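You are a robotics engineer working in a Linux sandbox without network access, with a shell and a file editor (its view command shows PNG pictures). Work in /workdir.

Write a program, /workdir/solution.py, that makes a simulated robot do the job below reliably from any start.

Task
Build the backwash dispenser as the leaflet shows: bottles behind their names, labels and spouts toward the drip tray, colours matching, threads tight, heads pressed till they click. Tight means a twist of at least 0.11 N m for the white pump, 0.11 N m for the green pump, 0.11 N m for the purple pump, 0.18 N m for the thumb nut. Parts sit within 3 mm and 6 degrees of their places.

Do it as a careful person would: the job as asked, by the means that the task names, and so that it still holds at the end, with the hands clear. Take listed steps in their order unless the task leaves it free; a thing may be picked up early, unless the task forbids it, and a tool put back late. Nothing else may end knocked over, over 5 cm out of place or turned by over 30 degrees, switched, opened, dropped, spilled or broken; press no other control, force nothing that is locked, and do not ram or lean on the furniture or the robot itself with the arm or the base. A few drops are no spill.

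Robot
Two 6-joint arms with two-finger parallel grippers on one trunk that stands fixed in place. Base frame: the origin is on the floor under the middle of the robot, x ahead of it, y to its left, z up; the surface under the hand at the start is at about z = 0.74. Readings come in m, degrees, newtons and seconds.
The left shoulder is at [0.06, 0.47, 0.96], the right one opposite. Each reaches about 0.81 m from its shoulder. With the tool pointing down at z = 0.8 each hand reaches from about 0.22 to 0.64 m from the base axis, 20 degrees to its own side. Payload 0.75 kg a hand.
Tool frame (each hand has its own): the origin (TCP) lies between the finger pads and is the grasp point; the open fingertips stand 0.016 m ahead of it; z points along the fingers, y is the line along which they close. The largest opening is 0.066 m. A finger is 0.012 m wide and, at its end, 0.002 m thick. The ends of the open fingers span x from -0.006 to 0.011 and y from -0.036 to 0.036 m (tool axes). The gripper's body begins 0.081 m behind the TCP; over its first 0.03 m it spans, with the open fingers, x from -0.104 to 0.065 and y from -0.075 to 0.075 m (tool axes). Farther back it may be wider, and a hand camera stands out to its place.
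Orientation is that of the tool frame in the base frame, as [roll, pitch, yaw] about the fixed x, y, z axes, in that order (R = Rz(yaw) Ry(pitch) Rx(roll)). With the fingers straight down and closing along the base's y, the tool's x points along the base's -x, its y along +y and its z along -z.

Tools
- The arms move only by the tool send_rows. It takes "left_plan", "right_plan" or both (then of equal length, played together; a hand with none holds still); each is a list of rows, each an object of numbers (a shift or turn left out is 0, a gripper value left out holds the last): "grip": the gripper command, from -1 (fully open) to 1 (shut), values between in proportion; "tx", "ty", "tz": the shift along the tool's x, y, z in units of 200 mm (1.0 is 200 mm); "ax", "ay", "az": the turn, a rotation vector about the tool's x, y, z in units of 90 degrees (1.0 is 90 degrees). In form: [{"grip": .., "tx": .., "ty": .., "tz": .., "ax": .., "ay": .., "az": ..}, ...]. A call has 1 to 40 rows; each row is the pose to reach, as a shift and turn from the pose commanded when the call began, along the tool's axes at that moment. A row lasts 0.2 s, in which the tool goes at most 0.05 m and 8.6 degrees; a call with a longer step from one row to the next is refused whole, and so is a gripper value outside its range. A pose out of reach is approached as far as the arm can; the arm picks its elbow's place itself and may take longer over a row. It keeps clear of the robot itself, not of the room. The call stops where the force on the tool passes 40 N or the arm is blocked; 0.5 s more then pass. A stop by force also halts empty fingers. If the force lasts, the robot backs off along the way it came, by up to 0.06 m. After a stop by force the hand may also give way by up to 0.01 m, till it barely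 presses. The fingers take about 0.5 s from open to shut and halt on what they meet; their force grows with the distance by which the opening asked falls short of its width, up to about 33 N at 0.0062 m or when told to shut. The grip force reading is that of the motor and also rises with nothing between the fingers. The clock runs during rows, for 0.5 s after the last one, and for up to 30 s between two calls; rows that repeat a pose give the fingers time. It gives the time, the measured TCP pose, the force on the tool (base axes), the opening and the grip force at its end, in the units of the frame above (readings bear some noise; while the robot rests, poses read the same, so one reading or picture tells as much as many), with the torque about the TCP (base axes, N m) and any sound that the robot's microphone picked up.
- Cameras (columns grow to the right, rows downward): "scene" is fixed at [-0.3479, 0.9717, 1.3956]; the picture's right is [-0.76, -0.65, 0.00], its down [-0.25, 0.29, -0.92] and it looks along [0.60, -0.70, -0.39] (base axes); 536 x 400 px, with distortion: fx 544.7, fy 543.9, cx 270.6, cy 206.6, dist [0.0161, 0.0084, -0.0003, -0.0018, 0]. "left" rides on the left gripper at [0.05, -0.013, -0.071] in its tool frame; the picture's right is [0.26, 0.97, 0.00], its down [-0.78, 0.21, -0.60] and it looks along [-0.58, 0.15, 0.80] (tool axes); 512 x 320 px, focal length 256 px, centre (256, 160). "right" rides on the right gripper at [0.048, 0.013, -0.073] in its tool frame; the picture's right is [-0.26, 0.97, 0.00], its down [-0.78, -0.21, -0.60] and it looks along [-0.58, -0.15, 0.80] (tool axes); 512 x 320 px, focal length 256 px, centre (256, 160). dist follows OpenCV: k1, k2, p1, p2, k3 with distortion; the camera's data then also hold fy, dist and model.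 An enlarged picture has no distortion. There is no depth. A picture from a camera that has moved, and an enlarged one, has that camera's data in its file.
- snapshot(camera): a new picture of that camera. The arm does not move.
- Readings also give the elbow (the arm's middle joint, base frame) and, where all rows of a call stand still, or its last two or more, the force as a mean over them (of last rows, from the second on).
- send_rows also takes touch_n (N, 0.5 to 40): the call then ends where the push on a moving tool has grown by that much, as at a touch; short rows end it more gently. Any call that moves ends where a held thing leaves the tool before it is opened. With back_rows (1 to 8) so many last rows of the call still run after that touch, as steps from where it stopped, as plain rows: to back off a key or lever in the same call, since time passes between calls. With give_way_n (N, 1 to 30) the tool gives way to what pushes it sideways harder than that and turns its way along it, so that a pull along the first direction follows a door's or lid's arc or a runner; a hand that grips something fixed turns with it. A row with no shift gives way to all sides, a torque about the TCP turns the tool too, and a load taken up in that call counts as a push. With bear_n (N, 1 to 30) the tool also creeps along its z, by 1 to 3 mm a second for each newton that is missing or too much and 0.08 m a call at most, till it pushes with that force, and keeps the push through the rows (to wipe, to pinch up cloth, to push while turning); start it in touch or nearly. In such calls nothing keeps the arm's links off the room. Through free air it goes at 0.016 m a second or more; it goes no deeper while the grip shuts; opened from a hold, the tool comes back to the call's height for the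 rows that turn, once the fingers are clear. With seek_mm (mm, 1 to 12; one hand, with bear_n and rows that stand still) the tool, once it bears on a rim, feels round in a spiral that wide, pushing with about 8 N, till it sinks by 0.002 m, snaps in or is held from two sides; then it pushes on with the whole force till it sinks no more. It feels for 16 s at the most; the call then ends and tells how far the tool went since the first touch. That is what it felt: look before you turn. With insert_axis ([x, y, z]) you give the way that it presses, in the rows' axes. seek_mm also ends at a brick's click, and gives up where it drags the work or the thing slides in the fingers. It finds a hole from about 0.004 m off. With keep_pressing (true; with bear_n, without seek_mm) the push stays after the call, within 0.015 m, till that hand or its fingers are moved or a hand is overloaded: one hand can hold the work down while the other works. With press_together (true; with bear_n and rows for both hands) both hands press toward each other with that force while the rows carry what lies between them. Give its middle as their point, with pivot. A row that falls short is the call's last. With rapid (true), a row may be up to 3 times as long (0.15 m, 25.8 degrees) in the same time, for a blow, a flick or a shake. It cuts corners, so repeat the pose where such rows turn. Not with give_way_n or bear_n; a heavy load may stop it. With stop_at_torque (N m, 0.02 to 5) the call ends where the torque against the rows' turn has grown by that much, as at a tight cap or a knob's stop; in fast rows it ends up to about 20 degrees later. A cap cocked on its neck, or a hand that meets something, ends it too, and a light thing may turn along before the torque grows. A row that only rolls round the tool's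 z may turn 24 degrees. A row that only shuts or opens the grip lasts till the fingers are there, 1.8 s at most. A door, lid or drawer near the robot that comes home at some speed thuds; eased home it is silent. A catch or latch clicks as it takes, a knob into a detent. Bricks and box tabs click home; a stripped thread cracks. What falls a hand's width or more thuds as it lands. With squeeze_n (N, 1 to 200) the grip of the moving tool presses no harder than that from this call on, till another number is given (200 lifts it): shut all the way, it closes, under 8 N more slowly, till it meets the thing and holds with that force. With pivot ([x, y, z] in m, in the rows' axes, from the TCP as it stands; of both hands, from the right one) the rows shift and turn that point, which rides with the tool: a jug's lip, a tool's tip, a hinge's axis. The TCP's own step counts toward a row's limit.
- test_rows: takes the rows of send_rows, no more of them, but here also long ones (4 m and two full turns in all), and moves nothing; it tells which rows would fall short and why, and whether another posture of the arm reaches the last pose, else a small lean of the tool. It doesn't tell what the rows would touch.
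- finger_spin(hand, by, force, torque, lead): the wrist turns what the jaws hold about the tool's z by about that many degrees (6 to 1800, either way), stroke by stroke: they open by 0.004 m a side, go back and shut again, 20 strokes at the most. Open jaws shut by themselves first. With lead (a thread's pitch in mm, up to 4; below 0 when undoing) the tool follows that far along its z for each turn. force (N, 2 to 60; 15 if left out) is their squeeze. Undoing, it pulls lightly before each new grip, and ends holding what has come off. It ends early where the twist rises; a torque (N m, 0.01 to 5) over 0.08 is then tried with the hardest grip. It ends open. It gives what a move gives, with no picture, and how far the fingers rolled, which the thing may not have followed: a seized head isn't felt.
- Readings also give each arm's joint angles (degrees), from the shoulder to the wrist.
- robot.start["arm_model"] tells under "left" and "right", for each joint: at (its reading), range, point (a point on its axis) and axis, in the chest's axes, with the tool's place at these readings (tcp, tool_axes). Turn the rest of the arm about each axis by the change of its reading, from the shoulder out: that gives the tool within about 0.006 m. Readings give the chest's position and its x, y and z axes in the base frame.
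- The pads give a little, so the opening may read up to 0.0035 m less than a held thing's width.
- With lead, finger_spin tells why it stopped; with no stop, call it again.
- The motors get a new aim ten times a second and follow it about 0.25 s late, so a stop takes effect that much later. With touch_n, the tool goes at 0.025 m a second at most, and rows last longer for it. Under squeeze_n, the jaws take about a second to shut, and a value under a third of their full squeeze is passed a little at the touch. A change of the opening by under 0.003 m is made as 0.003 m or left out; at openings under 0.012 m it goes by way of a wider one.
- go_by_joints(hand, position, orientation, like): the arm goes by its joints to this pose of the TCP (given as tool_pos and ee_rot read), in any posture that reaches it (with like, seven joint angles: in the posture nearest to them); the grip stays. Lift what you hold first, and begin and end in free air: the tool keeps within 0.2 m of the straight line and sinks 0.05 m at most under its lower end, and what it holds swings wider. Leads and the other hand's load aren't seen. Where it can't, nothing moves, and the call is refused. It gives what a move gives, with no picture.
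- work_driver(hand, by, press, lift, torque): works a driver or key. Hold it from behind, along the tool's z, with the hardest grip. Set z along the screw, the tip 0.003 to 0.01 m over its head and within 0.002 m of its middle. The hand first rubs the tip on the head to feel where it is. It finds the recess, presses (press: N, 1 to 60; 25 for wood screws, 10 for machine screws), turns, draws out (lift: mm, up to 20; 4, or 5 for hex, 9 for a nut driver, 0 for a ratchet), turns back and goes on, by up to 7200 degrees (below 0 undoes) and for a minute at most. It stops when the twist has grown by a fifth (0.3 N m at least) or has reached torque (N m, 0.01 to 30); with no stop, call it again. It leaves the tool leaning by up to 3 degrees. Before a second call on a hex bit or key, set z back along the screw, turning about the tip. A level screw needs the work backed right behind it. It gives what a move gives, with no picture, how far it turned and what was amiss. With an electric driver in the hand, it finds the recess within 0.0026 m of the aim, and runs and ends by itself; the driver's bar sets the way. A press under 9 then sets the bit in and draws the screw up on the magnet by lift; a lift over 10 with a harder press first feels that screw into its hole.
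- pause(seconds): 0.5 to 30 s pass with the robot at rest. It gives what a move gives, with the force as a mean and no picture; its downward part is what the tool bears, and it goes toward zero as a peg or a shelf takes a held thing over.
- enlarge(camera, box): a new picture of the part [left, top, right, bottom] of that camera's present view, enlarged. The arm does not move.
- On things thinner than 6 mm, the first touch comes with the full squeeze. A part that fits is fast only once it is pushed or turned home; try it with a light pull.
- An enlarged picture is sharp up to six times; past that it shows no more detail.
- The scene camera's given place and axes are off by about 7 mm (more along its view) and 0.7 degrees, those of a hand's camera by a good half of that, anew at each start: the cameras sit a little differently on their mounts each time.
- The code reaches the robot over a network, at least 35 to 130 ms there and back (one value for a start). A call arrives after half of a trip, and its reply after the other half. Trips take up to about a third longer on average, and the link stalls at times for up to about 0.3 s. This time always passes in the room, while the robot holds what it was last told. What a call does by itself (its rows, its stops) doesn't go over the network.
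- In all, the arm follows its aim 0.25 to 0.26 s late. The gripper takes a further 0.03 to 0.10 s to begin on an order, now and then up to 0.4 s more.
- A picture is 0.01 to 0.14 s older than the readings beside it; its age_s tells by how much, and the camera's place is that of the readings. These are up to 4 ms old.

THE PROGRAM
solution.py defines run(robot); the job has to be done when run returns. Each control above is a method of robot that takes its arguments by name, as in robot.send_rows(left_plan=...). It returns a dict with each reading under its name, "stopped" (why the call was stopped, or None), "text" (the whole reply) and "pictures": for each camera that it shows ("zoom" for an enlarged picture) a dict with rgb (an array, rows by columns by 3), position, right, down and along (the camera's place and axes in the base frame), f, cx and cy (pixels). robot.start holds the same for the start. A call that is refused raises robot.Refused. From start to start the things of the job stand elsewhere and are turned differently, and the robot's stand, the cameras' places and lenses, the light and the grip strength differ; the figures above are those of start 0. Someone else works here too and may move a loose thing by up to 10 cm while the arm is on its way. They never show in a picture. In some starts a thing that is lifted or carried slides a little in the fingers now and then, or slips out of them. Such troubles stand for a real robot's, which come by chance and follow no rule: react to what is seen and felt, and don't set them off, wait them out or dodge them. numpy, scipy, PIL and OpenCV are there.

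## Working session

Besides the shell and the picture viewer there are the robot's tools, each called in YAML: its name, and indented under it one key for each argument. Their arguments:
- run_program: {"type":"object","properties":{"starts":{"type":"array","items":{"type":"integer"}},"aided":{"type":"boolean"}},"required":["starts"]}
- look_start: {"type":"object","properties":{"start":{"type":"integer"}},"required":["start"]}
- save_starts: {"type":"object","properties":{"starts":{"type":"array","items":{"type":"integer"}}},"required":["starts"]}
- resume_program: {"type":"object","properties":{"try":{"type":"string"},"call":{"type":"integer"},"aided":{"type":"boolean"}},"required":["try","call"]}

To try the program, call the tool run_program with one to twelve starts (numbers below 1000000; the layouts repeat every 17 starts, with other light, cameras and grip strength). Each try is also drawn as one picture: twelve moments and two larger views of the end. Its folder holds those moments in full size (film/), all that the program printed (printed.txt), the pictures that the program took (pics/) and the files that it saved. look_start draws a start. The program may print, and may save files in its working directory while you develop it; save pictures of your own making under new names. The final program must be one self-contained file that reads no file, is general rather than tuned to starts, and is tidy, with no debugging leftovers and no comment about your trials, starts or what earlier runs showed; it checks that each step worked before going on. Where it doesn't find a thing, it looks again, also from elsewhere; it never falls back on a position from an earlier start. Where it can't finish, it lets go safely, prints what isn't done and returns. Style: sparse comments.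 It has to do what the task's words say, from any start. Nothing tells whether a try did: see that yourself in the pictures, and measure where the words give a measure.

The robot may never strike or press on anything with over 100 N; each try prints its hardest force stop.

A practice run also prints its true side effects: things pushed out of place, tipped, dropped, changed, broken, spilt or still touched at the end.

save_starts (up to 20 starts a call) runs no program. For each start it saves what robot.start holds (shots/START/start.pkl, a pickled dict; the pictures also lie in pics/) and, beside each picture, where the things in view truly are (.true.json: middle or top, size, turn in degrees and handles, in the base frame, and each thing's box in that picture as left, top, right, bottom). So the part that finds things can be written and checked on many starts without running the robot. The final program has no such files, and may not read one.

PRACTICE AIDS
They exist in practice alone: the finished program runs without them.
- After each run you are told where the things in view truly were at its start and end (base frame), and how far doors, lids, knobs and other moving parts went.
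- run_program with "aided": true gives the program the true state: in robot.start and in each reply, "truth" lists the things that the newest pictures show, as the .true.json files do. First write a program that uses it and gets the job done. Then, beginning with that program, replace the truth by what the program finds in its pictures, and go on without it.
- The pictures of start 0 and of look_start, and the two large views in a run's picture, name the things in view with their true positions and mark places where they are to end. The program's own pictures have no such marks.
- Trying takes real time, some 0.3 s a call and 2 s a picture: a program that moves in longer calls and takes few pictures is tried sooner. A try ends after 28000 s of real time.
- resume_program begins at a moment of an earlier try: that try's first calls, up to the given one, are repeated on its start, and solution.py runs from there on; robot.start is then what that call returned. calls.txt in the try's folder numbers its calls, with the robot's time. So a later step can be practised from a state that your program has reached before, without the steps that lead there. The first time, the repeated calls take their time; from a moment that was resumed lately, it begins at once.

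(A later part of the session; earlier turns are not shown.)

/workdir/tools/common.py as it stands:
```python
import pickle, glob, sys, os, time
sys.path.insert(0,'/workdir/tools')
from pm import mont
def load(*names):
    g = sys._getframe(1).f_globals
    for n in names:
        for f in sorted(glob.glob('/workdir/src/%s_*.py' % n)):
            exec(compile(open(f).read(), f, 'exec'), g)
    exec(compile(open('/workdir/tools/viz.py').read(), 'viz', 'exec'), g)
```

```bash
cd /workdir && cat src/k_fit.py src/l_job.py
```

```text
# ---------------------------------------------------------------- fitting parts

# How far over its seat a part meets the rim and is past it (mm), and how nearly square it has to be (degrees).
ENTRY = dict(tray=(6.3, 4.6, (0.6, 1.2, 0.4)), grid=(14, 8, (0.7, 1.5, 0.3)), bottle=(9.5, 4.5, (1, 1, 1)),
             bar=(28, 8, (0.5, 1.2, 0.2)), nut=(12, 10, (1, 1, 5)), pump=(14, 10.5, (1, 1, 5)), head=(11, 9, (1, 1, 1)))
BENEATH = dict(grid='tray', pump='bottle', head='pump')
# For threaded parts: height, width and depth of the grasp (mm), the squeeze to tighten with and the twist to reach.
THREADED = dict(nut=(12, 27, 9, 200, 0.21), pump=(12, 33.4, 8, 25, 0.18))


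class Fitting(Fetching):
    def off(self, part, goal=None):
        """How far the part is from a pose, else from its place, in that pose's axes, in mm and degrees."""
        offsets = [twist(inv(T) @ part.T) / margins(1, 1) for T in (self.goals(part) if goal is None else [goal])]
        return min(offsets, key=lambda d: abs(d[5]))

    def seated(self, part, height=2.0):
        return (np.abs(self.off(part)) < (2.9, 2.9, height, 4, 4, 5.1)).all()

    def seat(self, part, goal):
        """The part's goal as a node that rides on what the part is to sit on."""
        base = self.all(BENEATH[part.kind], part.colour)[0] if part.kind in BENEATH else self.stand
        play = (0, 0) if base is self.stand else (base.p - self.place(base)[:3, 3])[:2]
        return Node(inv(base.T) @ shift(*play) @ goal, base)

    def over(self, arm, seat, height):
        return self.carrying(arm, shift(z=height * MM) @ seat.T)

    def oversee(self, arm, part, seat):
        """Measures a part at its seat with the other camera in a new place; tells whether it showed."""
        for _ in range(2):
            self.watch(arm, np.vstack([apply(T, part.shape.corners * (1.2, 1.1, 1)) for T in (part.T, shift(z=0.02) @ seat.T)]))
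            if self.sight(arm, part, seat) > 0.6:
                return True
        return False

    def dip(self, arm, pump, seat):
        """Lowers a pump's tube through the bottle's neck."""
        tip = -0.1 * EZ
        for _ in range(5):
            for _ in range(3):
                arm.settle(self.over(arm, seat, 122), margins((1.5, 1.5, 4), 2), apply(arm.load, tip), 2)
                self.sight(arm, pump, seat)
                if norm(apply(inv(seat.T) @ pump.T, tip)[:2]) < 3 * MM:
                    break
            arm.slide(self.over(arm, seat, 96), 0.1, free=False)
            self.sight(arm, pump, seat)
            if self.off(pump, seat.T)[2] < 106 and norm(apply(inv(seat.T) @ pump.T, tip)[:2]) < 9 * MM:
                arm.slide(self.over(arm, seat, 55), 0.15)
                return self.sight(arm, pump, seat)
            arm.slide(shift(z=0.025) @ arm.hand.T, 0.15)
        raise Trouble(f'the tube of the {pump} does not go in')

    def enter(self, arm, part, seat):
        """Lowers the held part past the rim of its seat."""
        entry, inside, degrees = ENTRY[part.kind]
        scale = margins((0.7, 0.7, 2), degrees)
        for attempt in range(6):
            arm.slide(self.over(arm, seat, entry + 9), 0.12)
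            self.sight(arm, part, seat)
            H, point = self.over(arm, seat, 0), arm.load[:3, 3]
            for radius in (1.6, 2.2 + 0.3 * attempt):
                if not arm.sink(H, scale, point) and self.off(part, seat.T)[2] > (inside if part.kind in SMALL else 2):
                    arm.wiggle(H, point, 3, radius, 0.4)
            if self.sight(arm, part, seat) > 0.55 and self.off(part, seat.T)[2] < inside:
                return
            arm.slide(self.over(arm, seat, entry + 16), 0.12)
            if attempt % 2:
                self.oversee(arm, part, seat)
        raise Trouble(f'the {part} does not go in')

    def lodged(self, part):
        return self.seated(part, ENTRY[part.kind][1] if part.kind in SMALL else 2)

    def examine(self, part):
        """Looks afresh whether a part that is near its seat lies in it."""
        part.attach(None)
        arm, _ = self.view(part)
        goal = min(self.goals(part), key=lambda T: abs(self.off(part, T)[5]))
        part.fallen = not (self.find_stand(arm) and self.oversee(arm, part, self.seat(part, goal)) and self.lodged(part))
        part.attach(None if part.fallen else self.stand)
        return not part.fallen

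    def install(self, part):
        if part.fallen and self.depth_in_seat(part) and part in self.things and self.examine(part):
            return
        move = self.bring(part)
        arm, seat = move.arm, self.seat(part, move.goal)
        self.go(arm, arm.joints(self.over(arm, seat, RISE[part.kind] / MM)), 0.7)
        self.measure(arm)
        if not self.oversee(arm, part, seat):
            raise Trouble(f'the {part} does not show in the fingers')
        if part.kind == 'pump':
            self.dip(arm, part, seat)
        self.link.heard = ''
        self.enter(arm, part, seat)
        if part.kind in THREADED:
            H = arm.hand.T
            self.swing(arm, shift(z=-2 * MM) @ H, part.p, 0, self.arc(arm, H, part, self.space(part, arm=arm), 4)[0], free=False)
        if part.kind == 'head':
            self.press(arm, self.carrying(arm, seat.T), arm.load[:3, 3], (16, 24))
        arm.relax()
        self.withdraw(arm, self.release(arm, self.stand))
        part.fallen = False
        if not (self.sight(arm, part, seat) > 0.6 and self.lodged(part)) and not self.examine(part):
            raise Trouble(f'the {part} does not sit right')

    def clicked(self):
        return 'snap' in self.link.heard or 'click' in self.link.heard

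    def press(self, arm, H, point, forces):
        for force in forces:
            if not self.clicked():
                arm.wiggle(H, point, force, rows=5)

    def push_home(self, head):
        """Presses a head that has not clicked yet with the shut fingers."""
        if not self.clicked():
            arm, G, arc = self.wrench(self.all('pump', head.colour)[0])
            H = shift(*head.p) @ pinch((0, 0, 23), turn(EZ, -arc / 2) @ frame(G), 16)
            self.reach_for(arm, head, H, 0)
            arm.settle(H, margins(1.5, 3), tries=2)
            self.press(arm, H, (PAD * MM, 0, 16 * MM), (22, 30, 38))
            arm.slide(shift(z=0.03) @ H)
            arm.grip(WIDEST)
            self.find_hand(arm, {head: spread((0.5, 0.5, 5), 1)}, 9)
        if not self.clicked():
            raise Trouble(f'the {head} does not click')

    def arc(self, arm, H, part, space, limit):
        """How far the hand can go round the part from H, clockwise and the other way."""
        turns = np.arange(-75, 76, 5)
        poses = [about(part.p, turn(EZ, a)) @ H for a in turns]
        Q = arm.joints(poses)
        ends = []
        for step in (-1, 1):
            k = len(turns) // 2
            while (0 <= k + step < len(turns) and strain(Q[k + step]) < limit and np.abs(Q[k + step] - Q[k]).max() < 15
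                   and space.hand_room(arm, poses[k + step], int(THREADED[part.kind][1] + LET_GO)) > 2.5):
                k += step
            ends.append(turns[k])
        return ends

    def swing(self, arm, H, axis, start, end, speed=1.0, **options):
        turns = np.linspace(start, end, int(abs(end - start) / 4) + 2)[1:]
        return arm.follow(arm.joints([about(axis, turn(EZ, a)) @ H for a in turns]), speed, **options)

    def wrench(self, part):
        """The arm, the grasp and the length of the best stroke for turning the part."""
        z, _, depth = THREADED[part.kind][:3]
        space, best = self.space(part, *self.all('head', part.colour)), (0, None, None, 0)
        for arm, lean, aside in itertools.product(self.arms, range(0, 76, 5), (-30, 0, 30)):
            G = pinch((0, 0, z), pointing(heading(part.p - arm.shoulder) + aside, lean), depth)
            H = shift(*self.place(part)[:3, 3]) @ G
            for limit in (1.5, 3, 5) if strain(arm.joints(H)) < 4 else ():
                lo, hi = self.arc(arm, H, part, space, limit)
                merit = (hi - lo) ** 0.5 / (1 + (lean / 80) ** 2 + limit / 12)
                best = max(best, (merit, arm, turn(EZ, hi) @ G, hi - lo), key=lambda b: b[0])
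        if best[3] < 15:
            raise Trouble(f'there is no room to turn the {part}')
        return best[1:]

    def screw(self, part):
        """Runs the part down its thread with a light grip, then tightens it with a firm one."""
        arm, G, arc = self.wrench(part)
        _, width, _, squeeze, torque = THREADED[part.kind]
        gap, turned, firm = int(width + LET_GO), 0, 0

        def stroke(squeeze, length, speed, **options):
            self.find_hand(arm, {part: spread((0.2, 0.2, 1), 0.01)})
            H = shift(*part.p) @ G
            arm.settle(H, margins(1.5, 2), tries=2)
            arm.grip(0, squeeze)
            if abs(arm.gap - width) > 4:
                raise Trouble(f'the fingers miss the {part}')
            stopped = self.swing(arm, shift(z=-MM) @ H, part.p, 0, -min(length, arc), speed, free=False, **options)
            went = yaw_of(arm.hand.T @ inv(H))
            arm.grip(gap)
            self.swing(arm, H, part.p, went, 0)
            return 'torque' in (stopped or '')
        self.reach_for(arm, part, shift(*part.p) @ G, gap)
        while firm < 2:
            turned += arc
            if turned > 4000:
                raise Trouble(f'the {part} does not get tight')
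            if stroke(10, arc, 1, stop_at_torque=0.08):
                firm = 0
                for k in range(5):
                    if firm < 2 and k - firm < 3:
                        firm += stroke(squeeze, 30, 0.25, stop_at_torque=torque)
        # A stop jolts the part backward, so the last stroke runs on till the fingers slide.
        stroke(squeeze, 25, 0.25)
        self.withdraw(arm, part)
        if not self.seated(part, 1.5):
            self.oversee(arm, part, self.seat(part, self.place(part)))
        if not self.seated(part):
            raise Trouble(f'the {part} is tight but not down')


# ---------------------------------------------------------------- the job

MOST_TOW = 0.04, 12       # how far the stand may be drawn and turned


def dispenser_shape(s):
    s.box(pm(26, ROW), pm(144), (0, 170))


class Job(Fitting):
    def post_grasp(self, arm, step):
        post = apply(self.stand.T, (ROW * MM, arm.side * POST * MM, 0.05))
        here, there, best = self.space(), self.space(*self.assembly()), (np.inf, None)
        for aside, lean in itertools.product(range(-40, 41, 10), range(45, 81, 5)):
            H = shift(*post) @ pinch((0, 0, 0), pointing(heading(post - arm.shoulder) + aside, lean), 6)
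            cost = here.way_out(arm, H, 28)[0] + there.way_out(arm, shift(*step) @ H, 28)[0] + abs(aside) / 100
            best = min(best, (cost, H), key=lambda b: b[0])
        return best[1]

    def best_stand(self, effort):
        """The pose near its first one in which the stand makes for the least effort."""
        home, best = self.stand.T, (effort(), None)
        for share, turned in itertools.product((0.5, 1), (0, -0.5, 0.5, -1, 1)):
            self.stand.T = shift(-share * MOST_TOW[0]) @ self.bench @ turn(EZ, share * turned * MOST_TOW[1])
            hit = [b for b in self.things if b not in self.assembly() and overlap(b, self.stand) > -6]
            cost = 2 + share + abs(turned) + len(hit)
            if cost < best[0] and self.stand.p[0] < home[0, 3] and all(b.kind in SMALL for b in hit):
                best = min(best, (cost + effort(), self.stand.T), key=lambda b: b[0])
        self.stand.T = home
        return best[1]

    def tow(self, effort):
        """Draws the stand a few centimetres nearer, post by post, if that spares much effort."""
        goal = Node(self.best_stand(effort), None, self.stand.shape)
        if goal.rel is None:
            return
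        for part in self.loose():
            if overlap(part, goal) > -6:
                self.set_aside(part, [goal])
        self.draw_stand(goal)

    def draw_stand(self, goal):
        for arm in self.arms * 2:
            post, pivot = [np.array([ROW, side * POST, 0]) * MM for side in (arm.side, -arm.side)]
            step = apply(goal.T, post) - apply(self.stand.T, post)
            H = self.post_grasp(arm, step) if step[0] < -0.012 else None
            if H is not None:
                self.reach_for(arm, None, H, 28)
                arm.settle(H, margins(1.5, 2), tries=3)
                arm.grip(0)
                if arm.gap > 8:
                    start, post, pivot = arm.hand.p, *apply(self.stand.T, [post, pivot])
                    self.haul(arm, shift(*step[:2]) @ arm.hand.T)
                    went = (arm.hand.p - start) * (1, 1, 0)
                    self.stand.T = shift(*went) @ about(post, align(post - pivot, post + went - pivot)) @ self.stand.T
                arm.grip(28, rows=2)
                self.withdraw(arm, None)
                self.watch(arm, apply(self.stand.T, self.stand.shape.corners))

    def clear_stand(self):
        """Moves what lies on the stand or would be shut in behind the dispenser."""
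        dispenser = Node(np.eye(4), self.stand, built(dispenser_shape))
        self.regain()
        for part in self.loose():
            def effort(*extra):
                return self.access(part, self.loose(), extra)[0]
            if part.kind in SMALL and effort() > 12:
                self.tow(effort)
            if part.kind in SMALL and (overlap(part, self.stand) > -3 or effort(dispenser) > effort() + 2):
                self.set_aside(part, [dispenser])

    def stretch(self):
        """How awkward the bar and the pumps will be to fit."""
        move = self.plan(*self.all('bar'))
        far = [min(norm((self.place(pump)[:3, 3] - arm.shoulder)[:2]) for arm in self.arms) for pump in self.all('pump')]
        return (move.cost if move else 50) + max(max(far) - 0.69, 0) / 0.007

    def return_holder(self):
        while self.holder_trail:
            holder, = self.all('holder')
            self.inspect(holder)
            self.drag(holder, self.holder_trail[-1])
            self.holder_trail.pop()

    def free_hand(self, arm):
        """After a trouble: puts back what the hand still holds, and backs off."""
        part = arm.held
        if part and part.kind != 'holder' and arm.empty:
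            self.release(arm).fallen = True
            if self.depth_in_seat(part):
                part.T = shift(z=(self.place(part) - part.T)[2, 3] + 6 * MM * (part.kind in SMALL)) @ part.T
            else:
                self.lose(part)
        elif part and part.kind != 'holder':
            self.lift(arm, self.depth_in_seat(part) + 0.005)
            return self.lay_down(arm, arm.origin)
        elif part:
            self.rough.add(self.release(arm))
        elif arm.gap < WIDEST - 3:
            arm.grip(arm.gap + LET_GO, rows=2)
        if arm.gap < WIDEST - 3 or self.space().hand_room(arm, arm.hand.T, WIDEST) < 10:
            self.withdraw(arm, part)

    def persist(self, step, *arguments):
        """Does a step, and does it again after a trouble; tells whether it got done."""
        for _ in range(4):
            try:
                step(*arguments)
                return True
            except Trouble as trouble:
                print(f'Trouble: {trouble}.')
            for arm in self.arms:
                try:
                    self.free_hand(arm)
                except Trouble as trouble:
                    print(f'Trouble: {trouble}.')
        return False

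    def agenda(self):
        """The steps in the leaflet's order."""
        yield 'finding the parts', self.explore
        yield 'clearing the stand', self.clear_stand
        for kind in RISE:
            parts = sorted(self.all(kind), key=lambda part: kind in SMALL and part.colour != 'green')
            for part in parts:
                yield f'fitting the {part}', self.install, part
                if kind == 'pump':
                    yield f'tightening the {part}', self.screw, part
                if kind == 'head':
                    yield f'pressing the {part} home', self.push_home, part
            if kind == 'bottle':
                yield 'drawing the stand within reach', self.tow, self.stretch
            for part in parts if kind == 'nut' else ():
                yield 'tightening a nut', self.screw, part

    def review(self):
        """Looks the finished dispenser over."""
        arm = self.arms[0]
        self.go(arm, self.parking(arm))
        self.watch(arm, np.vstack([apply(b.T, b.shape.corners) for b in self.assembly() if b.kind in SMALL]))
        for part in self.assembly()[1:]:
            if part.kind in SMALL:
                self.sight(arm, part, self.seat(part, self.place(part)))
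            if not self.seated(part):
                print(f'Not done: the {part} is off its place.')

    def rest(self):
        for arm in self.arms:
            self.go(arm, self.parking(arm))

    def build(self):
        for name, *step in self.agenda():
            if not self.persist(*step):
                print(f'Not done: {name}, and the steps after it.')
                break
        else:
            self.persist(self.review)
        if not self.persist(self.return_holder):
            print('Not done: putting the holder back.')
        self.persist(self.rest)


def run(robot):
    cv2.setNumThreads(1)
    Job(robot).build()
```

```bash
cd /workdir && cat src/h_find.py exp/dev.py exp/spies.py exp/full.py
```

```text
# ---------------------------------------------------------------- finding things

# For each kind: the tint of its bulk, that patch's height, least width and greatest distance from the middle (mm),
# and the step and period of the turns to try.
LOOKS = dict(holder=(WOOD, 105, 18, 90, 6, 180), bottle=(AMBER, 70, 25, 45, 10, 90),
             bar=(WHITE, 22, 20, 130, 3, 180), tray=(DARK, 10, 25, 95, 4, 180), grid=(WHITE | DARK, 12, 20, 95, 4, 180),
             pump=(OWN, 20, 13, 16, 6, 360), head=(OWN, 14, 12, 12, 12, 360), nut=(BRASS, 12, 10, 14, 360, 360))
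SMALL, ROUND = ('pump', 'head', 'nut'), ('pump', 'nut')
LABELS = dict(white=((-0.04, 0.07), 0.055), green=((-0.29, -0.15), 0.15), purple=((0.13, 0.5), 0.22))


def grounded(shape, T):
    return shift(z=-apply(T, shape.corners)[:, 2].min()) @ T


def restings(part):
    """How a thing may lie, with its bulk over the origin."""
    if part.kind == 'pump':
        lying = [(17, 83), (17, 91), (17, 101), (29, 76)] + part.fallen * [(19, 114), (22, 128), (26, 143)]
        return [shift(z=z * MM) @ turn(EY, tilt) @ shift(z=-10 * MM) for z, tilt in lying]
    sides = dict(bottle=[turn(EY, 90)], nut=[turn(EY, tilt) for tilt in (39, 90, 180)],
                 head=[turn(EY, -19), turn(EX, 180)] + [turn(EX, 83 * k) @ turn(EZ, 13 * k) for k in (-1, 1)])
    bulk = shift(z=-part.shape.middle[2])
    return ([shift(z=z * MM) for z in ((14, 0) if part.kind == 'bar' else (0,))]
            + [grounded(part.shape, T @ bulk) for T in part.fallen * sides.get(part.kind, [])])


def looseness(part):
    spin = 0.01 if part.kind in ROUND else 5
    return spread(4, (5, 5, spin)) if part.kind == 'pump' or part.fallen else spread((4, 4, 0.2), (0.1, 0.1, spin))


def overlap(a, b):
    """How deep two bodies reach into each other, in mm."""
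    if norm(a.middle - b.middle) > a.shape.radius + b.shape.radius + 0.01:
        return -10.0
    return -min(u.shape.distance(apply(inv(u.T) @ v.T, v.shape.points)).min() for u, v in ((a, b), (b, a))) / MM


def silhouette(pic, bodies):
    mask = np.zeros(pic.size[::-1], np.uint8)
    for body in bodies:
        for hull in body.shape.hulls:
            X = apply(body.T, hull)
            if pic.local(X)[:, 2].max() > 0:
                cv2.fillConvexPoly(mask, cv2.convexHull(np.clip(pic.project(X), -3e4, 3e4).astype(np.int32)), 1)
    return cv2.dilate(mask, np.ones((7, 7))) > 0


class World(Bearings):
    """Knows where the things are; self.things holds those that are found."""

    def __init__(self, robot):
        super().__init__(robot)
        kinds = ['holder', 'bottle', 'bottle', 'bottle', 'tray', 'grid', 'bar', 'nut', 'nut']
        self.parts = [Part(kind, np.eye(4)) for kind in kinds]
        self.parts += [Part(kind, np.eye(4), colour) for colour in reversed(TINTS) for kind in ('pump', 'head')]
        self.names = Node(np.eye(4), self.stand, SHAPES['names'])
        self.rough = set()

    def all(self, kind, colour=None):
        return [part for part in self.parts if part.kind == kind and colour in (None, part.colour)]

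    def missing(self):
        return [part for part in self.parts if part not in self.things]

    def solids(self, part):
        return [b for b in self.things if b is not part and b.kind not in ('leaflet', 'rest')]

    def seeds(self, arm, wide, part):
        """Places where the picture shows enough of the part's colour and no known thing accounts for it."""
        tint, height, width, reach = LOOKS[part.kind][:4]
        beneath = ['stand', 'tray', 'holder'] * (part.kind in SMALL)
        if part.fallen and not tint & DARK:
            beneath += ['stand', 'tray', 'grid', 'rest'] + ['bar'] * (part.colour != 'white')
        known = [arm.fingers] + [self.names] * (not part.fallen) + [b for b in self.things if b.kind not in beneath]
        X = wide.lift(np.dstack(np.meshgrid(*map(np.arange, wide.size))), TABLE + height * MM)
        mask = (wide.tints & (tint or TINTS[part.colour]) > 0) & ~silhouette(wide, known) & (self.inland(X) > -0.02)
        mask &= norm(X - wide.camera.p) < 0.6
        mask = cv2.morphologyEx(mask.astype(np.uint8), cv2.MORPH_CLOSE, np.ones((5, 5)))
        thick = 2 * cv2.distanceTransform(np.pad(mask, 1), cv2.DIST_L2, 3)[1:-1, 1:-1] * wide.local(X)[..., 2] / wide.f
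        merit = np.where(thick > width * MM, np.minimum(thick / (width * MM), 2.2) + thick, 0)
        if part.colour == 'white':
            merit *= np.exp(2 * wide.shades[..., 2])
        for _ in range(3):
            if merit.max() > 0:
                seed = X.reshape(-1, 3)[merit.argmax()]
                merit[norm(X - seed) < max(1.3 * reach, 25) * MM] = 0
                yield seed
        if part.fallen and wide.inside(wide.project(np.r_[part.p[:2], TABLE])):
            yield np.r_[part.p[:2], TABLE + height * MM]

    def guesses(self, wide, part, seed):
        """Poses in which the part would show at the seed."""
        step, period = LOOKS[part.kind][4:]
        for z in (0, 11, 20, 30, 114) if part.fallen else (0,):
            p = np.r_[wide.lift(wide.project(seed), seed[2] + z * MM)[:2], TABLE + z * MM]
            if not z or min(b.shape.distance(apply(inv(b.T), [p]))[0] for b in self.solids(part)) < part.shape.radius / 2:
                for T in restings(part):
                    yaws = range(0, period, step) if abs(T[2, 2]) > 0.99 else range(0, 360, min(step, 15))
                    yield from (flat(*p, yaw) @ T for yaw in yaws)

    def likeness(self, wide, part, fit):
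        """How far edges and colours bear a part out; zero if they speak against it."""
        others, X = self.bodies(part), apply(part.T, part.shape.spots)
        shown = wide.shows(X, others)
        tints = wide.at(wide.tints, X)
        colours = (tints & part.tints > 0)[shown].sum() / max(shown.sum(), 1)
        bare = (tints == BARE)[shown].sum() / max(shown.sum(), 1)
        in_view = wide.shows(apply(part.T, part.shape.edges[::4, :3]), others).mean()
        if (fit.score(part) < 0.74 or colours < 0.35 or in_view < 0.5 or bare > (0.3 if part.kind in SMALL else 0.12)
                or max(overlap(part, b) for b in self.solids(part)) > 8):
            return 0
        if part.kind == 'bar' and not part.fallen:
            rests = [b for b in self.things if b.kind == 'rest']
            on_rest = all((np.abs(apply(inv(b.T), part.p)[:2]) < (0.03, 0.1)).all() for b in rests)
            if on_rest != (part.p[2] > TABLE + 7 * MM):
                return 0
        return fit.score(part) + 0.3 * colours

    def locate(self, arm, wide, part, poses, reach):
        """Tries the poses, each slid by up to some mm, and keeps the best if the pictures bear it out."""
        others, hand, best = self.bodies(part), arm.hand.rel, (0, part.T)
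        found = search(wide, part, poses, reach, others, 2 if part.kind in SMALL else 4, 3)
        found = [T for score, T in found if score > max(0.3, found[0][0] - 0.08)]
        if not found:
            return False
        pics = arm.enlarge(wide, np.vstack([apply(T, part.shape.corners) for T in found])) or [wide]
        if part.kind not in SMALL:
            step = 1.5 * MM / norm(part.shape.corners[:, :2]).max() / DEG
            poses = [about(apply(T, part.shape.middle), turn(EZ, k * step)) @ T for T in found for k in range(-4, 5)]
            found = [T for _, T in search(pics[0], part, poses, 9, others, 1.2, 4)]
        for part.T in found:
            for span in (6, 2.5):
                fit = Fit(pics, [part], {part: looseness(part), arm.hand: spread((1, 1, 2.5), 0.3)}, others, span,
                          {arm.hand: hand})
            best = max(best, (self.likeness(wide, part, fit), part.T), key=lambda b: b[0])
            arm.hand.rel = hand
        part.T = best[1]
        if best[0]:
            whole = wide.shows(apply(part.T, part.shape.spots), [arm.fingers]).all()
            near = norm(wide.camera.p - part.middle) < 0.42
            (self.rough.discard if whole and near and best[0] > 1.05 else self.rough.add)(part)
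        return best[0] > 0

    def discover(self, arm, wide):
        failed = set()
        for part in self.missing():
            for seed in () if repr(part) in failed else self.seeds(arm, wide, part):
                if self.locate(arm, wide, part, list(self.guesses(wide, part, seed)), LOOKS[part.kind][3]):
                    self.things.append(part)
                    break
            else:
                failed.add(repr(part))
        self.read_labels(wide)

    def lose(self, part):
        self.things.remove(part)
        part.attach(None)
        if part.kind == 'bottle':
            part.shape, part.colour, part.faces = SHAPES['bottle'], None, {0, 1, 2, 3}

    def survey(self, near=None):
        """Looks over the bench, from ever new places, till nothing is missing."""
        X = apply(self.bench, [(x, y, 0.015) for x in np.arange(-0.26, 0.3, 0.03) for y in np.arange(-0.6, 0.61, 0.03)])
        weights = np.ones(len(X)) if near is None else 0.004 + np.exp(-(norm((X - near)[:, :2]) / 0.13) ** 2)
        for view in range(32):
            missing = self.missing()
            if not missing or (view > 15 and missing == self.all('holder')):
                self.parts = [part for part in self.parts if part not in missing]
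                self.floor = TABLE
                return
            self.floor = TABLE + (0.13 if any(part.shape.hi[2] > 0.1 for part in missing) else 0.06)
            if view in (10, 20):
                for part in [p for p in self.things if p.kind in SMALL and not p.parent and (view > 10 or p in self.rough)]:
                    self.recheck(part)
                weights = np.sqrt(weights)
            targets = X[self.chance.choice(len(X), 9, p=weights / weights.sum())]
            views = [(self.vantage(arm, X, weights * (0.6 if arm in self.parked else 1), targets,
                                   (0.33 if view < 12 else 0.26,), self.things), arm) for arm in self.arms]
            (_, q), arm = max(views, key=lambda v: v[0][0])
            self.go(arm, q)
            wide = arm.picture()
            self.discover(arm, wide)
            c = wide.local(X)
            seen = arm.sees(c) * np.minimum(0.33 / norm(c), 1) ** 2
            weights *= 1 - seen * np.where(hidden(arm.camera.p, X, self.things), 0.35, 0.8)
        raise Trouble(f'cannot find: {self.missing()}')

    def view(self, part):
        """Takes a wide picture from where the part shows best."""
        X = apply(part.T, part.shape.middle + 1.25 * (part.shape.points[::7] - part.shape.middle))
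        X[:, 2] = np.maximum(X[:, 2], TABLE + 0.01)
        far = 0.18 + part.shape.radius * 0.8
        targets = part.middle + self.chance.normal(0, (0.02, 0.02, 0), (2, 3))
        views = [(self.vantage(arm, X, 0.85 if arm in self.parked else 1, targets, far * np.array([1, 1.3, 1.7]),
                               self.solids(part), far, lambda Q, C: np.minimum(0.7 + np.abs(Q - arm.q).max(1) / 100, 1)), arm)
                 for arm in self.arms]
        (_, q), arm = max(views, key=lambda v: v[0][0])
        self.go(arm, q)
        return arm, arm.picture()

    def recheck(self, part):
        arm, wide = self.view(part)
        poses = [about(part.middle, turn(EZ, k * LOOKS[part.kind][4])) @ part.T for k in (-1, 0, 1)]
        if self.locate(arm, wide, part, poses, LOOKS[part.kind][3] * 0.6 + 20 if part in self.rough else 20):
            self.read_labels(wide)
            return True
        self.lose(part)
        self.discover(arm, wide)
        return False

    def inspect(self, part):
        """Looks closely at a part that lies on the bench, and for it if it is gone."""
        for _ in range(3):
            if part in self.things and self.recheck(part):
                return
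            self.survey(part.middle)

    def regain(self):
        for part in self.missing():
            self.survey(part.middle)

    def label(self, bottle, face):
        """Points on the label if it is on this face, and the way the face looks."""
        F = bottle.T @ turn(EZ, 90 * face)
        return apply(F, np.array([(-27.5, y, z) for z in range(23, 75, 7) for y in range(-10, 11, 5)]) * MM), -F[:3, 0]

    def read_labels(self, wide):
        bottles = [bottle for bottle in self.all('bottle') if bottle in self.things]
        for bottle in bottles:
            if bottle.shape is SHAPES['labelled']:
                continue
            probe = Node(bottle.T, None, bottle.shape)
            for span in (8, 3):
                fit = Fit([wide], [probe], {probe: spread((5, 5, 1), (0.3, 0.3, 1))}, self.bodies(bottle), span)
            for face in range(4) if fit.score(probe) > 0.6 else ():
                X, normal = self.label(probe, face)
                shown = wide.shows(X, self.bodies(bottle))
                if shown.mean() > 0.4 and unit(wide.camera.p - X.mean(0)) @ normal > 0.22:
                    shades = wide.at(wide.shades, X[shown])
                    r, b, _ = np.median(shades[shades[:, 2] >= np.median(shades[:, 2])], axis=0)
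                    for colour, (hue, slack) in LABELS.items():
                        if norm(np.subtract((r, b), hue)) < slack and self.all('bottle', colour) in ([], [bottle]):
                            bottle.colour, bottle.faces, bottle.shape = colour, {face}, SHAPES['labelled']
                    sure = len(bottles) == 3 and norm(wide.camera.p - bottle.middle) < 0.4
                    if r > 0.03 and b < 0.05 and sure and len(bottle.faces) > 1:
                        bottle.faces.discard(face)
            if len(bottle.faces) == 1:
                bottle.T, bottle.faces = bottle.T @ turn(EZ, 90 * bottle.faces.pop()), {0}
        unread = [bottle for bottle in self.all('bottle') if not bottle.colour]
        if len(unread) == 1:
            unread[0].colour, = set(LABELS) - {bottle.colour for bottle in self.all('bottle')}

    def seek_label(self, bottle):
        """Looks at the faces not yet seen; tells whether the label is known after that."""
        for face in list(bottle.faces) * 2:
            if face in bottle.faces and not (bottle.colour and len(bottle.faces) == 1):
                X, normal = self.label(bottle, face)
                targets = X.mean(0) + self.chance.normal(0, 0.04, (4, 3))
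                views = [(self.vantage(arm, X, 1 / len(X), targets, (0.17, 0.22, 0.3), self.things, 0.3,
                                       lambda Q, C: np.clip(unit(C[:, :3, 3] - X.mean(0)) @ normal - 0.25, 0, 0.3)), arm)
                         for arm in self.arms]
                (gain, q), arm = max(views, key=lambda v: v[0][0])
                if gain > 0.005:
                    self.go(arm, q)
                    self.read_labels(arm.picture())
        return bottle.colour and len(bottle.faces) == 1

    def explore(self):
        self.calibrate()
        self.bench = self.stand.T
        self.bounds = self.stand.p[1] - 0.55, self.stand.p[1] + 0.7
        self.survey()
        outermost = min(apply(part.T, part.shape.corners)[:, 1].min() for part in self.parts)
        self.bounds = min(self.bounds[0], outermost - 0.13), self.bounds[1]
        for part in self.parts:
            if part in self.rough:
                self.inspect(part)
        bar, = self.all('bar')
        self.things.append(Part('rest', flat(*bar.p[:2], TABLE, yaw_of(bar.T))))


# ======================================================================== DEV HARNESS
import pickle, sys, time, traceback, os, builtins
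np.set_printoptions(precision=2, suppress=True, linewidth=200)
cv2.setNumThreads(1)
class D: f = None; n = 0; truth = {}; calls = []; w = None; t0 = 0; save = True; edges = False
def log(*a):
    if D.f is None: D.f = open('out.txt', 'w', buffering=1)
    builtins.print('[%d]' % D.n, *a, file=D.f)
def ps(T): return '%s yaw %.1f tilt %.1f' % ((T[:3, 3] / MM).round(1), yaw_of(T), tilt_of(T))
def tw(d): return '%s mm %s deg' % ((d[:3] / MM).round(2), (d[3:] / DEG).round(2))
def kind_of(name):
    for k in ('holder', 'head', 'pump', 'stand', 'bottle', 'tray', 'grid', 'nut'):
        if k in name: return k
    return 'bar' if name == 'locking bar' else None
def colour_of(name):
    return dict(white='white', green='green', purple='purple', shampoo='white', conditioner='green', toner='purple').get(name.split()[0])
def true_pose(t):
    k = kind_of(t['name']); T = flat(*t['centre'][:2], t['foot_top_z'][0], t['yaw'] + 90)
    return T @ shift(0.0165) if k == 'head' else T
def note_truth(L):
    for t in L or []:
        key = t['name']
        if 'nut' in key:
            old = [k for k in D.truth if 'nut' in k and norm(np.subtract(D.truth[k]['centre'], t['centre'])) < 0.02]
            key = old[0] if old else 'thumb nut %d' % len(D.truth)
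        D.truth[key] = dict(t, n=D.n)
_call = Link.call
def call(self, name, **a):
    D.n += 1
    cmd = {arm.name: [arm.ik(arm.command @ untwist(np.array([r.get(k, 0) for k in ('tx', 'ty', 'tz', 'ax', 'ay', 'az')]) * np.repeat([0.2, np.pi / 2], 3))) for r in a[arm.name + '_plan']] for arm in self.arms if arm.name + '_plan' in a}
    r = _call(self, name, **a)
    note_truth(r.get('truth'))
    D.calls.append(dict(n=D.n, name=name, cmd=cmd, q={arm.name: arm.q for arm in self.arms}, opt={k: (len(v) if 'plan' in k else v) for k, v in a.items()}, **{k: v for k, v in r.items() if k not in ('pictures', 'truth')}))
    if r.get('stopped') or r.get('heard'): log('   *', name, (r.get('stopped') or '')[:90], r.get('heard'))
    return r
Link.call = call
def state():
    return [(b.kind, b.colour, b.T) for b in D.w.things]
_picture = Arm.picture
def picture(self, box=None):
    p = _picture(self, box); p.n = D.n
    if D.save:
        pickle.dump(dict(jpg=cv2.imencode('.jpg', p.rgb[..., ::-1], [cv2.IMWRITE_JPEG_QUALITY, 97, cv2.IMWRITE_JPEG_SAMPLING_FACTOR, cv2.IMWRITE_JPEG_SAMPLING_FACTOR_444])[1], f=p.f, cx=p.centre[0] + .5, cy=p.centre[1] + .5, box=box,
            arm=self.name, q=self.q, gap=self.gap, H=self.hand.T, mount=self.camera.rel, things=state(), truth=self.link.reading.get('truth'),
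            held=self.held and D.w.things.index(self.held)), open('p%05d%s.pkl' % (D.n, 'w' if box is None else 'z'), 'wb'))
    return p
Arm.picture = picture
def spy(cls, name, show=lambda r, *a, **k: r):
    f = getattr(cls, name)
    def g(*a, **k):
        r = f(*a, **k); log(name, show(r, *a, **k)); return r
    g.__name__ = name; setattr(cls, name, g)
def guarded(main):
    def run(robot):
        D.t0 = time.time(); note_truth(robot.start.get('truth'))
        try: main(robot)
        except Exception: log(traceback.format_exc()); builtins.print(traceback.format_exc().splitlines()[-1])
        log('end: real %.0f s, cpu %.0f s, clock %s' % (time.time() - D.t0, time.process_time(), D.calls and D.calls[-1].get('clock')))
        pickle.dump(dict(calls=D.calls, truth=D.truth), open('log.pkl', 'wb'))
    return run
def checkpoint(w):
    """state to go on from with resume_program (call number in the file name)"""
    nodes = w.things + [p for p in w.parts if p not in w.things]
    def ref(n): return None if n is None else nodes.index(n) if n in nodes else 'left' if n is w.arms[0].pinch else 'right'
    S = dict(nodes=[(b.kind, b.shape is SHAPES['labelled'], ref(b.parent), {k: v for k, v in vars(b).items() if k not in ('shape', 'parent')}) for b in nodes],
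             things=len(w.things), parts=[nodes.index(p) for p in w.parts], world={k: getattr(w, k) for k in ('bench', 'bounds', 'floor')}, truth=D.truth, n=D.n,
             pinch=[a.pinch.rel for a in w.arms], extra={k: getattr(w, k) for k in ('holder_trail',) if hasattr(w, k)}, parked=[a.name for a in w.parked], reading={k: v for k, v in w.link.reading.items() if k not in ('pictures', 'truth')},
             arms=[(ref(a.held), a.camera.rel, {k: v for k, v in vars(a).items() if k not in ('link', 'held') and not isinstance(v, Node)}) for a in w.arms])
    pickle.dump(S, open('state%05d.pkl' % D.n, 'wb')); log('checkpoint', D.n)
def restore(cls, robot, file=None):
    fresh = file is None
    if fresh: file = '/workdir/states/%s.pkl' % os.getcwd().split('start')[-1]
    S = pickle.load(open(file, 'rb'))
    class R:
        start = dict(S['reading'], pictures=pickle.load(open('/workdir/shots/0/start.pkl', 'rb'))['pictures'])
        def __getattr__(self, k): return getattr(robot, k)
    w = D.w = cls(robot if fresh else R()); nodes = [Part(k[0], np.eye(4)) for k in S['nodes']]
    def deref(r): return None if r is None else nodes[r] if isinstance(r, int) else w.arms[r == 'right'].pinch
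    for b, (kind, lab, parent, v) in zip(nodes, S['nodes']):
        vars(b).update(v); b.parent = deref(parent)
        if lab: b.shape = SHAPES['labelled']
    w.things, w.parts = nodes[:S['things']], [nodes[i] for i in S['parts']]; w.stand, w.leaflet = nodes[:2]; w.names.parent = w.stand
    vars(w).update(S['world']); w.parked = [a for a in w.arms if a.name in S['parked']]; D.truth, D.n = S['truth'], S['n']
    vars(w).update(S.get('extra', {}))
    for a, T in zip(w.arms, S.get('pinch', [])): a.pinch.rel = T
    for a, (held, mount, v) in zip(w.arms, S['arms']):
        if fresh: v = {k: v[k] for k in ('errors', 'casts', 'view', 'bias')}; w.parked = []; D.n = 0
        vars(a).update(v); a.camera.rel = mount; a.held = deref(held); a.update()
    for a in w.arms if fresh else (): w.travel(a, w.parking(a)); a.reset(a.q); w.parked = list(w.arms)
    return w
spy(Handling, 'track', lambda r, w, arm, part, *a: (bool(r), part, '%.2f %.0f' % w.note[:2], tw(w.note[2]), tw(w.note[3])))
spy(Handling, 'measure', lambda r, w, arm, *a: ('%.2f %.0f' % (r, w.note[0]), tw(w.note[1]), 'sd', tw(w.note[2]), 'gap %.1f' % arm.gap, arm.force))
spy(Handling, 'find_stand', lambda r, w, arm: (arm, '%.2f' % w.note[0], tw(w.note[1]), ps(w.stand.T)))
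spy(Handling, 'take', lambda r, w, p, m: (r, p, 'gap %.1f of %.1f' % (m.arm.gap, m.width), tw(twist(inv(p.T @ m.grasp) @ m.arm.hand.T))))
spy(Fetching, 'plan', lambda m, w, p, *a: m and '==== %s %s cost %.1f %s grasp %s lean %.0f/%.0f q %s %s' % (p, m.arm, m.cost, 'relay' if m.then else 'direct', ps(m.grasp), 180 - tilt_of(p.T @ m.grasp), 180 - tilt_of(m.goal @ m.grasp), m.arm.joints(p.T @ m.grasp).round(), m.arm.joints(m.goal @ m.grasp).round()))
spy(World, 'discover', lambda r, w, arm, wide: (arm, wide.n, w.missing()))
spy(World, 'recheck', lambda r, w, part, *a: (r, part, part in w.rough, ps(part.T)))
spy(Fetching, 'drag', lambda r, w, h, goal: (ps(h.T), ps(goal)))
def true_off(part):
    """truth of the part in the true stand's axes"""
    T = [t for t in D.truth.values() if kind_of(t['name']) == part.kind and part.colour in (None, colour_of(t['name'])) and t['n'] > D.n - 5]
    if not T or 'dispenser stand' not in D.truth: return ''
    t = min(T, key=lambda t: norm(t['centre'] - part.middle)); S = D.truth['dispenser stand']
    P = frame(D.w.stand.T, (*S['centre'][:2], TABLE)) @ inv(D.w.stand.T) @ part.T
    return 'err %s tilt %s' % (((apply(P, part.shape.middle) - t['centre']) / MM).round(1), t['tilt'])
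spy(Job, 'sight', lambda f, w, arm, part, seat, *a: '%s sc %.2f F %s %s' % (w.off(part, seat.T), f, arm.force, true_off(part)))
_edge = Arm.edge
def edge(self, T, scale, point):
    r = _edge(self, T, scale, point); m = -self.miss(getattr(self, 'final', T), point)
    D.edges and log('   e', (m / margins(1, 1)).round(1), self.taut[:3].round(1), self.force)
    return r
Arm.edge = edge
_sink = Arm.sink
def sink(self, T, *a, **k):
    self.final = T; r = _sink(self, T, *a, **k); del self.final; log('sink', r, (-self.miss(T, a[1]) / margins(1, 1)).round(1), self.force); return r
Arm.sink = sink
spy(Arm, 'wiggle', lambda r, a, T, point, *b, **k: ((-a.miss(T, point) / margins(1, 1)).round(1), a.force))
def START(): return int(os.getcwd().split('start')[-1])
def truth_of(part):
    T = [t for t in D.w.link.reading.get('truth') or [] if kind_of(t['name']) == part.kind]
    t = min(T, key=lambda t: norm(t['centre'] - part.middle)) if T else None
    return t and (t['centre'], t['foot_top_z'], t['yaw'], t['tilt'])
spy(Handling, 'find_hand', lambda f, w, arm, *a, **k: (tw(w.note), ' '.join('%s %.2f/%.0f' % (b.kind, f.score(b), s) for b, s in f.seen.items() if s > 8)))
spy(Job, 'wrench', lambda r, w, p: (p, r[0], 'lean %.0f' % (180 - tilt_of(r[1])), r[2], r[0].joints(shift(*p.p) @ r[1]).round(), r[0].joints(shift(*p.p) @ turn(EZ, -r[2]) @ r[1]).round()))
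_swing = Job.swing
def swing(w, arm, H, axis, start, end, *a, **k):
    r = _swing(w, arm, H, axis, start, end, *a, **k)
    if end < start: log('stroke', end, k.get('stop_at_torque'), bool(r), 'tz %.2f went %.0f' % (arm.torque[2], yaw_of(arm.hand.T @ inv(H))), (apply(inv(w.stand.T), axis) / MM).round(1), arm.gap)
    return r
Job.swing = swing
spy(Job, 'examine', lambda r, w, p: (r, p))
spy(Handling, 'haul', lambda r, w, arm, T, *a: (tw(arm.miss(T, (0, 0, 0))), arm.force, arm.gap))
import builtins
def print(*a):
    log('PRINT', *a)
    if sys.exc_info()[0] and issubclass(sys.exc_info()[0], Trouble):
        log(' < '.join(f.name for f in traceback.extract_tb(sys.exc_info()[2])[::-1] if f.name != 'g'))
        D.troubles += 1
        if D.troubles > D.most: raise RuntimeError('too many troubles')
D.troubles, D.most = 0, 7
_persist = Job.persist
def persist(self, step, *a):
    name = getattr(step, '__name__', '')
    r = _persist(self, step, *a)
    log('STEP', name, a if a and isinstance(a[0], Part) else '', r, a and isinstance(a[0], Part) and truth_of(a[0]), 'clock', self.link.reading['clock'], 'real %.0f' % (time.time() - D.t0)); checkpoint(self)
    return r
Job.persist = persist
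@guarded
def run(robot):
    D.w = Job(robot); D.w.build()
```

```bash
cd /workdir && cat tmp/m23.py tmp/m25.py tools/ed.py tools/o.sh; grep -n "on_bench\|holder_home" -r tools tmp/m2[3-9].py tmp/m3[0-3].py exp src --include=*.py | head
```

```text
import sys,traceback; sys.path.insert(0,'tools')
from common import *; load(*'abcdefghij'); exec(open('tools/data.py').read())
class Dry(Fetching):
    s=''
    def take(s,p,m): s.s+=int(m.cost>4.5 or p.kind in('bar','pump'))*(' %s%s:%s%.0f'%(p.kind[:2],(p.colour or ' ')[0].strip(),m.arm.name[0].upper(),m.cost)); s.p=p; a=m.arm; s.was=a.hand.rel; a.hand.rel=p.T@m.grasp; a.gap=m.width-1; s.hold(a,p); return True
    def lift(s,a,h): pass
    def inspect(s,p): s.rough.discard(p)
    def seek_label(s,p): return True
    def put_down(s,a,g): s.drop(); s.p.T=g; s.p.fallen=s.p.kind!='pump' and tilt_of(g)>45; s.s+='>'
    def drop(s):
        for a in s.arms:
            if a.held: a.held.attach(None); a.held=None; a.hand.rel=s.was
    def drag(s,h,goal):
        s.s+=' DRAG%.0f'%((goal[1,3]-h.p[1])/MM)
        for _ in range(3):
            pl=Planner(s.arms,h,s.space(h)); m=next(filter(None,(pl.along(h.T,[between(h.T,goal,k*j) for k in (1,.75,.5,.25)]) for j in (1,.7,.4))),None)
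            s.s+='(%s)'%(m and '%.0f'%m.cost)
            if not m or norm(m.goal[:3,3]-goal[:3,3])<.001: break
            h.T=m.goal
        h.T=goal
def world(n):
    w,_=replay_calibration(n,Dry); T=list(log_of(SURVEYS[n])['truth'].values())
    w.things=[Part(k,P,c) for k,c,P in pickle.load(open('tmp/things%d.pkl'%n,'rb'))]; w.stand=w.things[0]; w.floor=TABLE
    w.things=[b for b in w.things if b.kind not in('bottle','nut')]+[Part(kind_of(t['name']),true_pose(t),colour_of(t['name'])) for t in T if kind_of(t['name']) in('bottle','nut') and abs(t['centre'][1])<.68]
    if n==9: w.things[1].T=w.stand.T@shift(.17)
    w.parts=w.things[2:]
    bar=w.all('bar')[0]; bar.rel[2,3]=TABLE+.014; w.things.append(Part('rest',flat(*bar.p[:2],TABLE,yaw_of(bar.T))))
    w.bounds=min(w.stand.p[1]-.55,min(apply(p.T,p.shape.corners)[:,1].min() for p in w.parts)-.13),w.stand.p[1]+.7
    return w
if __name__=='__main__':
  for n in map(int,sys.argv[1:]):
    w=world(n); t0=time.time()
    try: w.clear_stand()
    except Trouble as e: w.s+=' [%s]'%e
    for kind in RISE:
        for p in w.all(kind):
            try: w.bring(p)
            except Trouble as e: w.s+=' [%s]'%e
            p.T=w.place(p); p.attach(w.stand)
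    print(n,w.s,'%.0fs'%(time.time()-t0),flush=True)
import sys,traceback; sys.path.insert(0,'tools')
src=open('tmp/m23.py').read().replace("load(*'abcdefghij')","load(*'abcdefghijkl')").replace('Dry(Fetching)','Dry(Job)').replace('a,g,gap)','a,g)')
exec(src[:src.index("if __name__")])
def draw_stand(s,goal):
    s.s+=' TOW%.0f/%.0f'%((s.stand.p-goal.p)[0]/MM,yaw_of(inv(s.stand.T)@goal.T))
    for a in s.arms:
        post=np.array([ROW,a.side*POST,0])*MM; step=apply(goal.T,post)-apply(s.stand.T,post)
        if s.post_grasp(a,step) is None: s.s+='!'
    s.stand.T=goal.T
Dry.draw_stand=draw_stand
for n in map(int,sys.argv[1:]):
    w=world(n); t0=time.time(); w.s='%.3f %.3f'%tuple(w.stand.p[:2])
    for name,step,*a in list(w.agenda())[1:]:
        try:
            if step==w.install:
                try: w.bring(*a)
                finally: w.drop(); a[0].T=w.place(*a); a[0].attach(w.stand)
            elif step==w.screw: r=w.wrench(*a); w.s+=' <%s%d>'%(r[0].name[0],r[2])
            elif step in (w.tow,w.clear_stand): step(*a)
        except Trouble as e: w.s+=' [%s]'%e
    w.return_holder()
    print(n,w.s,'%.0fs'%(time.time()-t0),flush=True)
def ed(f, *pairs):
    import glob
    f, = glob.glob('/workdir/src/%s_*.py' % f) if len(f) == 1 else ['/workdir/' + f]
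    s = open(f).read()
    for a, b in zip(pairs[::2], pairs[1::2]):
        if isinstance(a, tuple):
            i = s.index(a[0]); j = s.index(a[1], i + 1) if a[1] else len(s); assert s.count(a[0]) == 1, a
            s = s[:i] + b + s[j:]
        else:
            assert s.count(a) == 1, (s.count(a), a)
            s = s.replace(a, b)
    open(f, 'w').write(s)
#!/bin/bash
# o.sh run start [from] [to] [pattern]: compact log
awk -v a=${3:-0} -v b=${4:-999999} '{ if (match($0,/^\[[0-9]+\]/)) n=substr($0,2,RLENGTH-2)+0; if (n>=a && n<=b) print }' /workdir/runs/0$1_start$2/out.txt | grep -E "${5:-.}" | sed "s/  */ /g; s/\[ /[/g; s/ \]/]/g; s/'//g; s/array//" | cut -c1-${W:-170}
```

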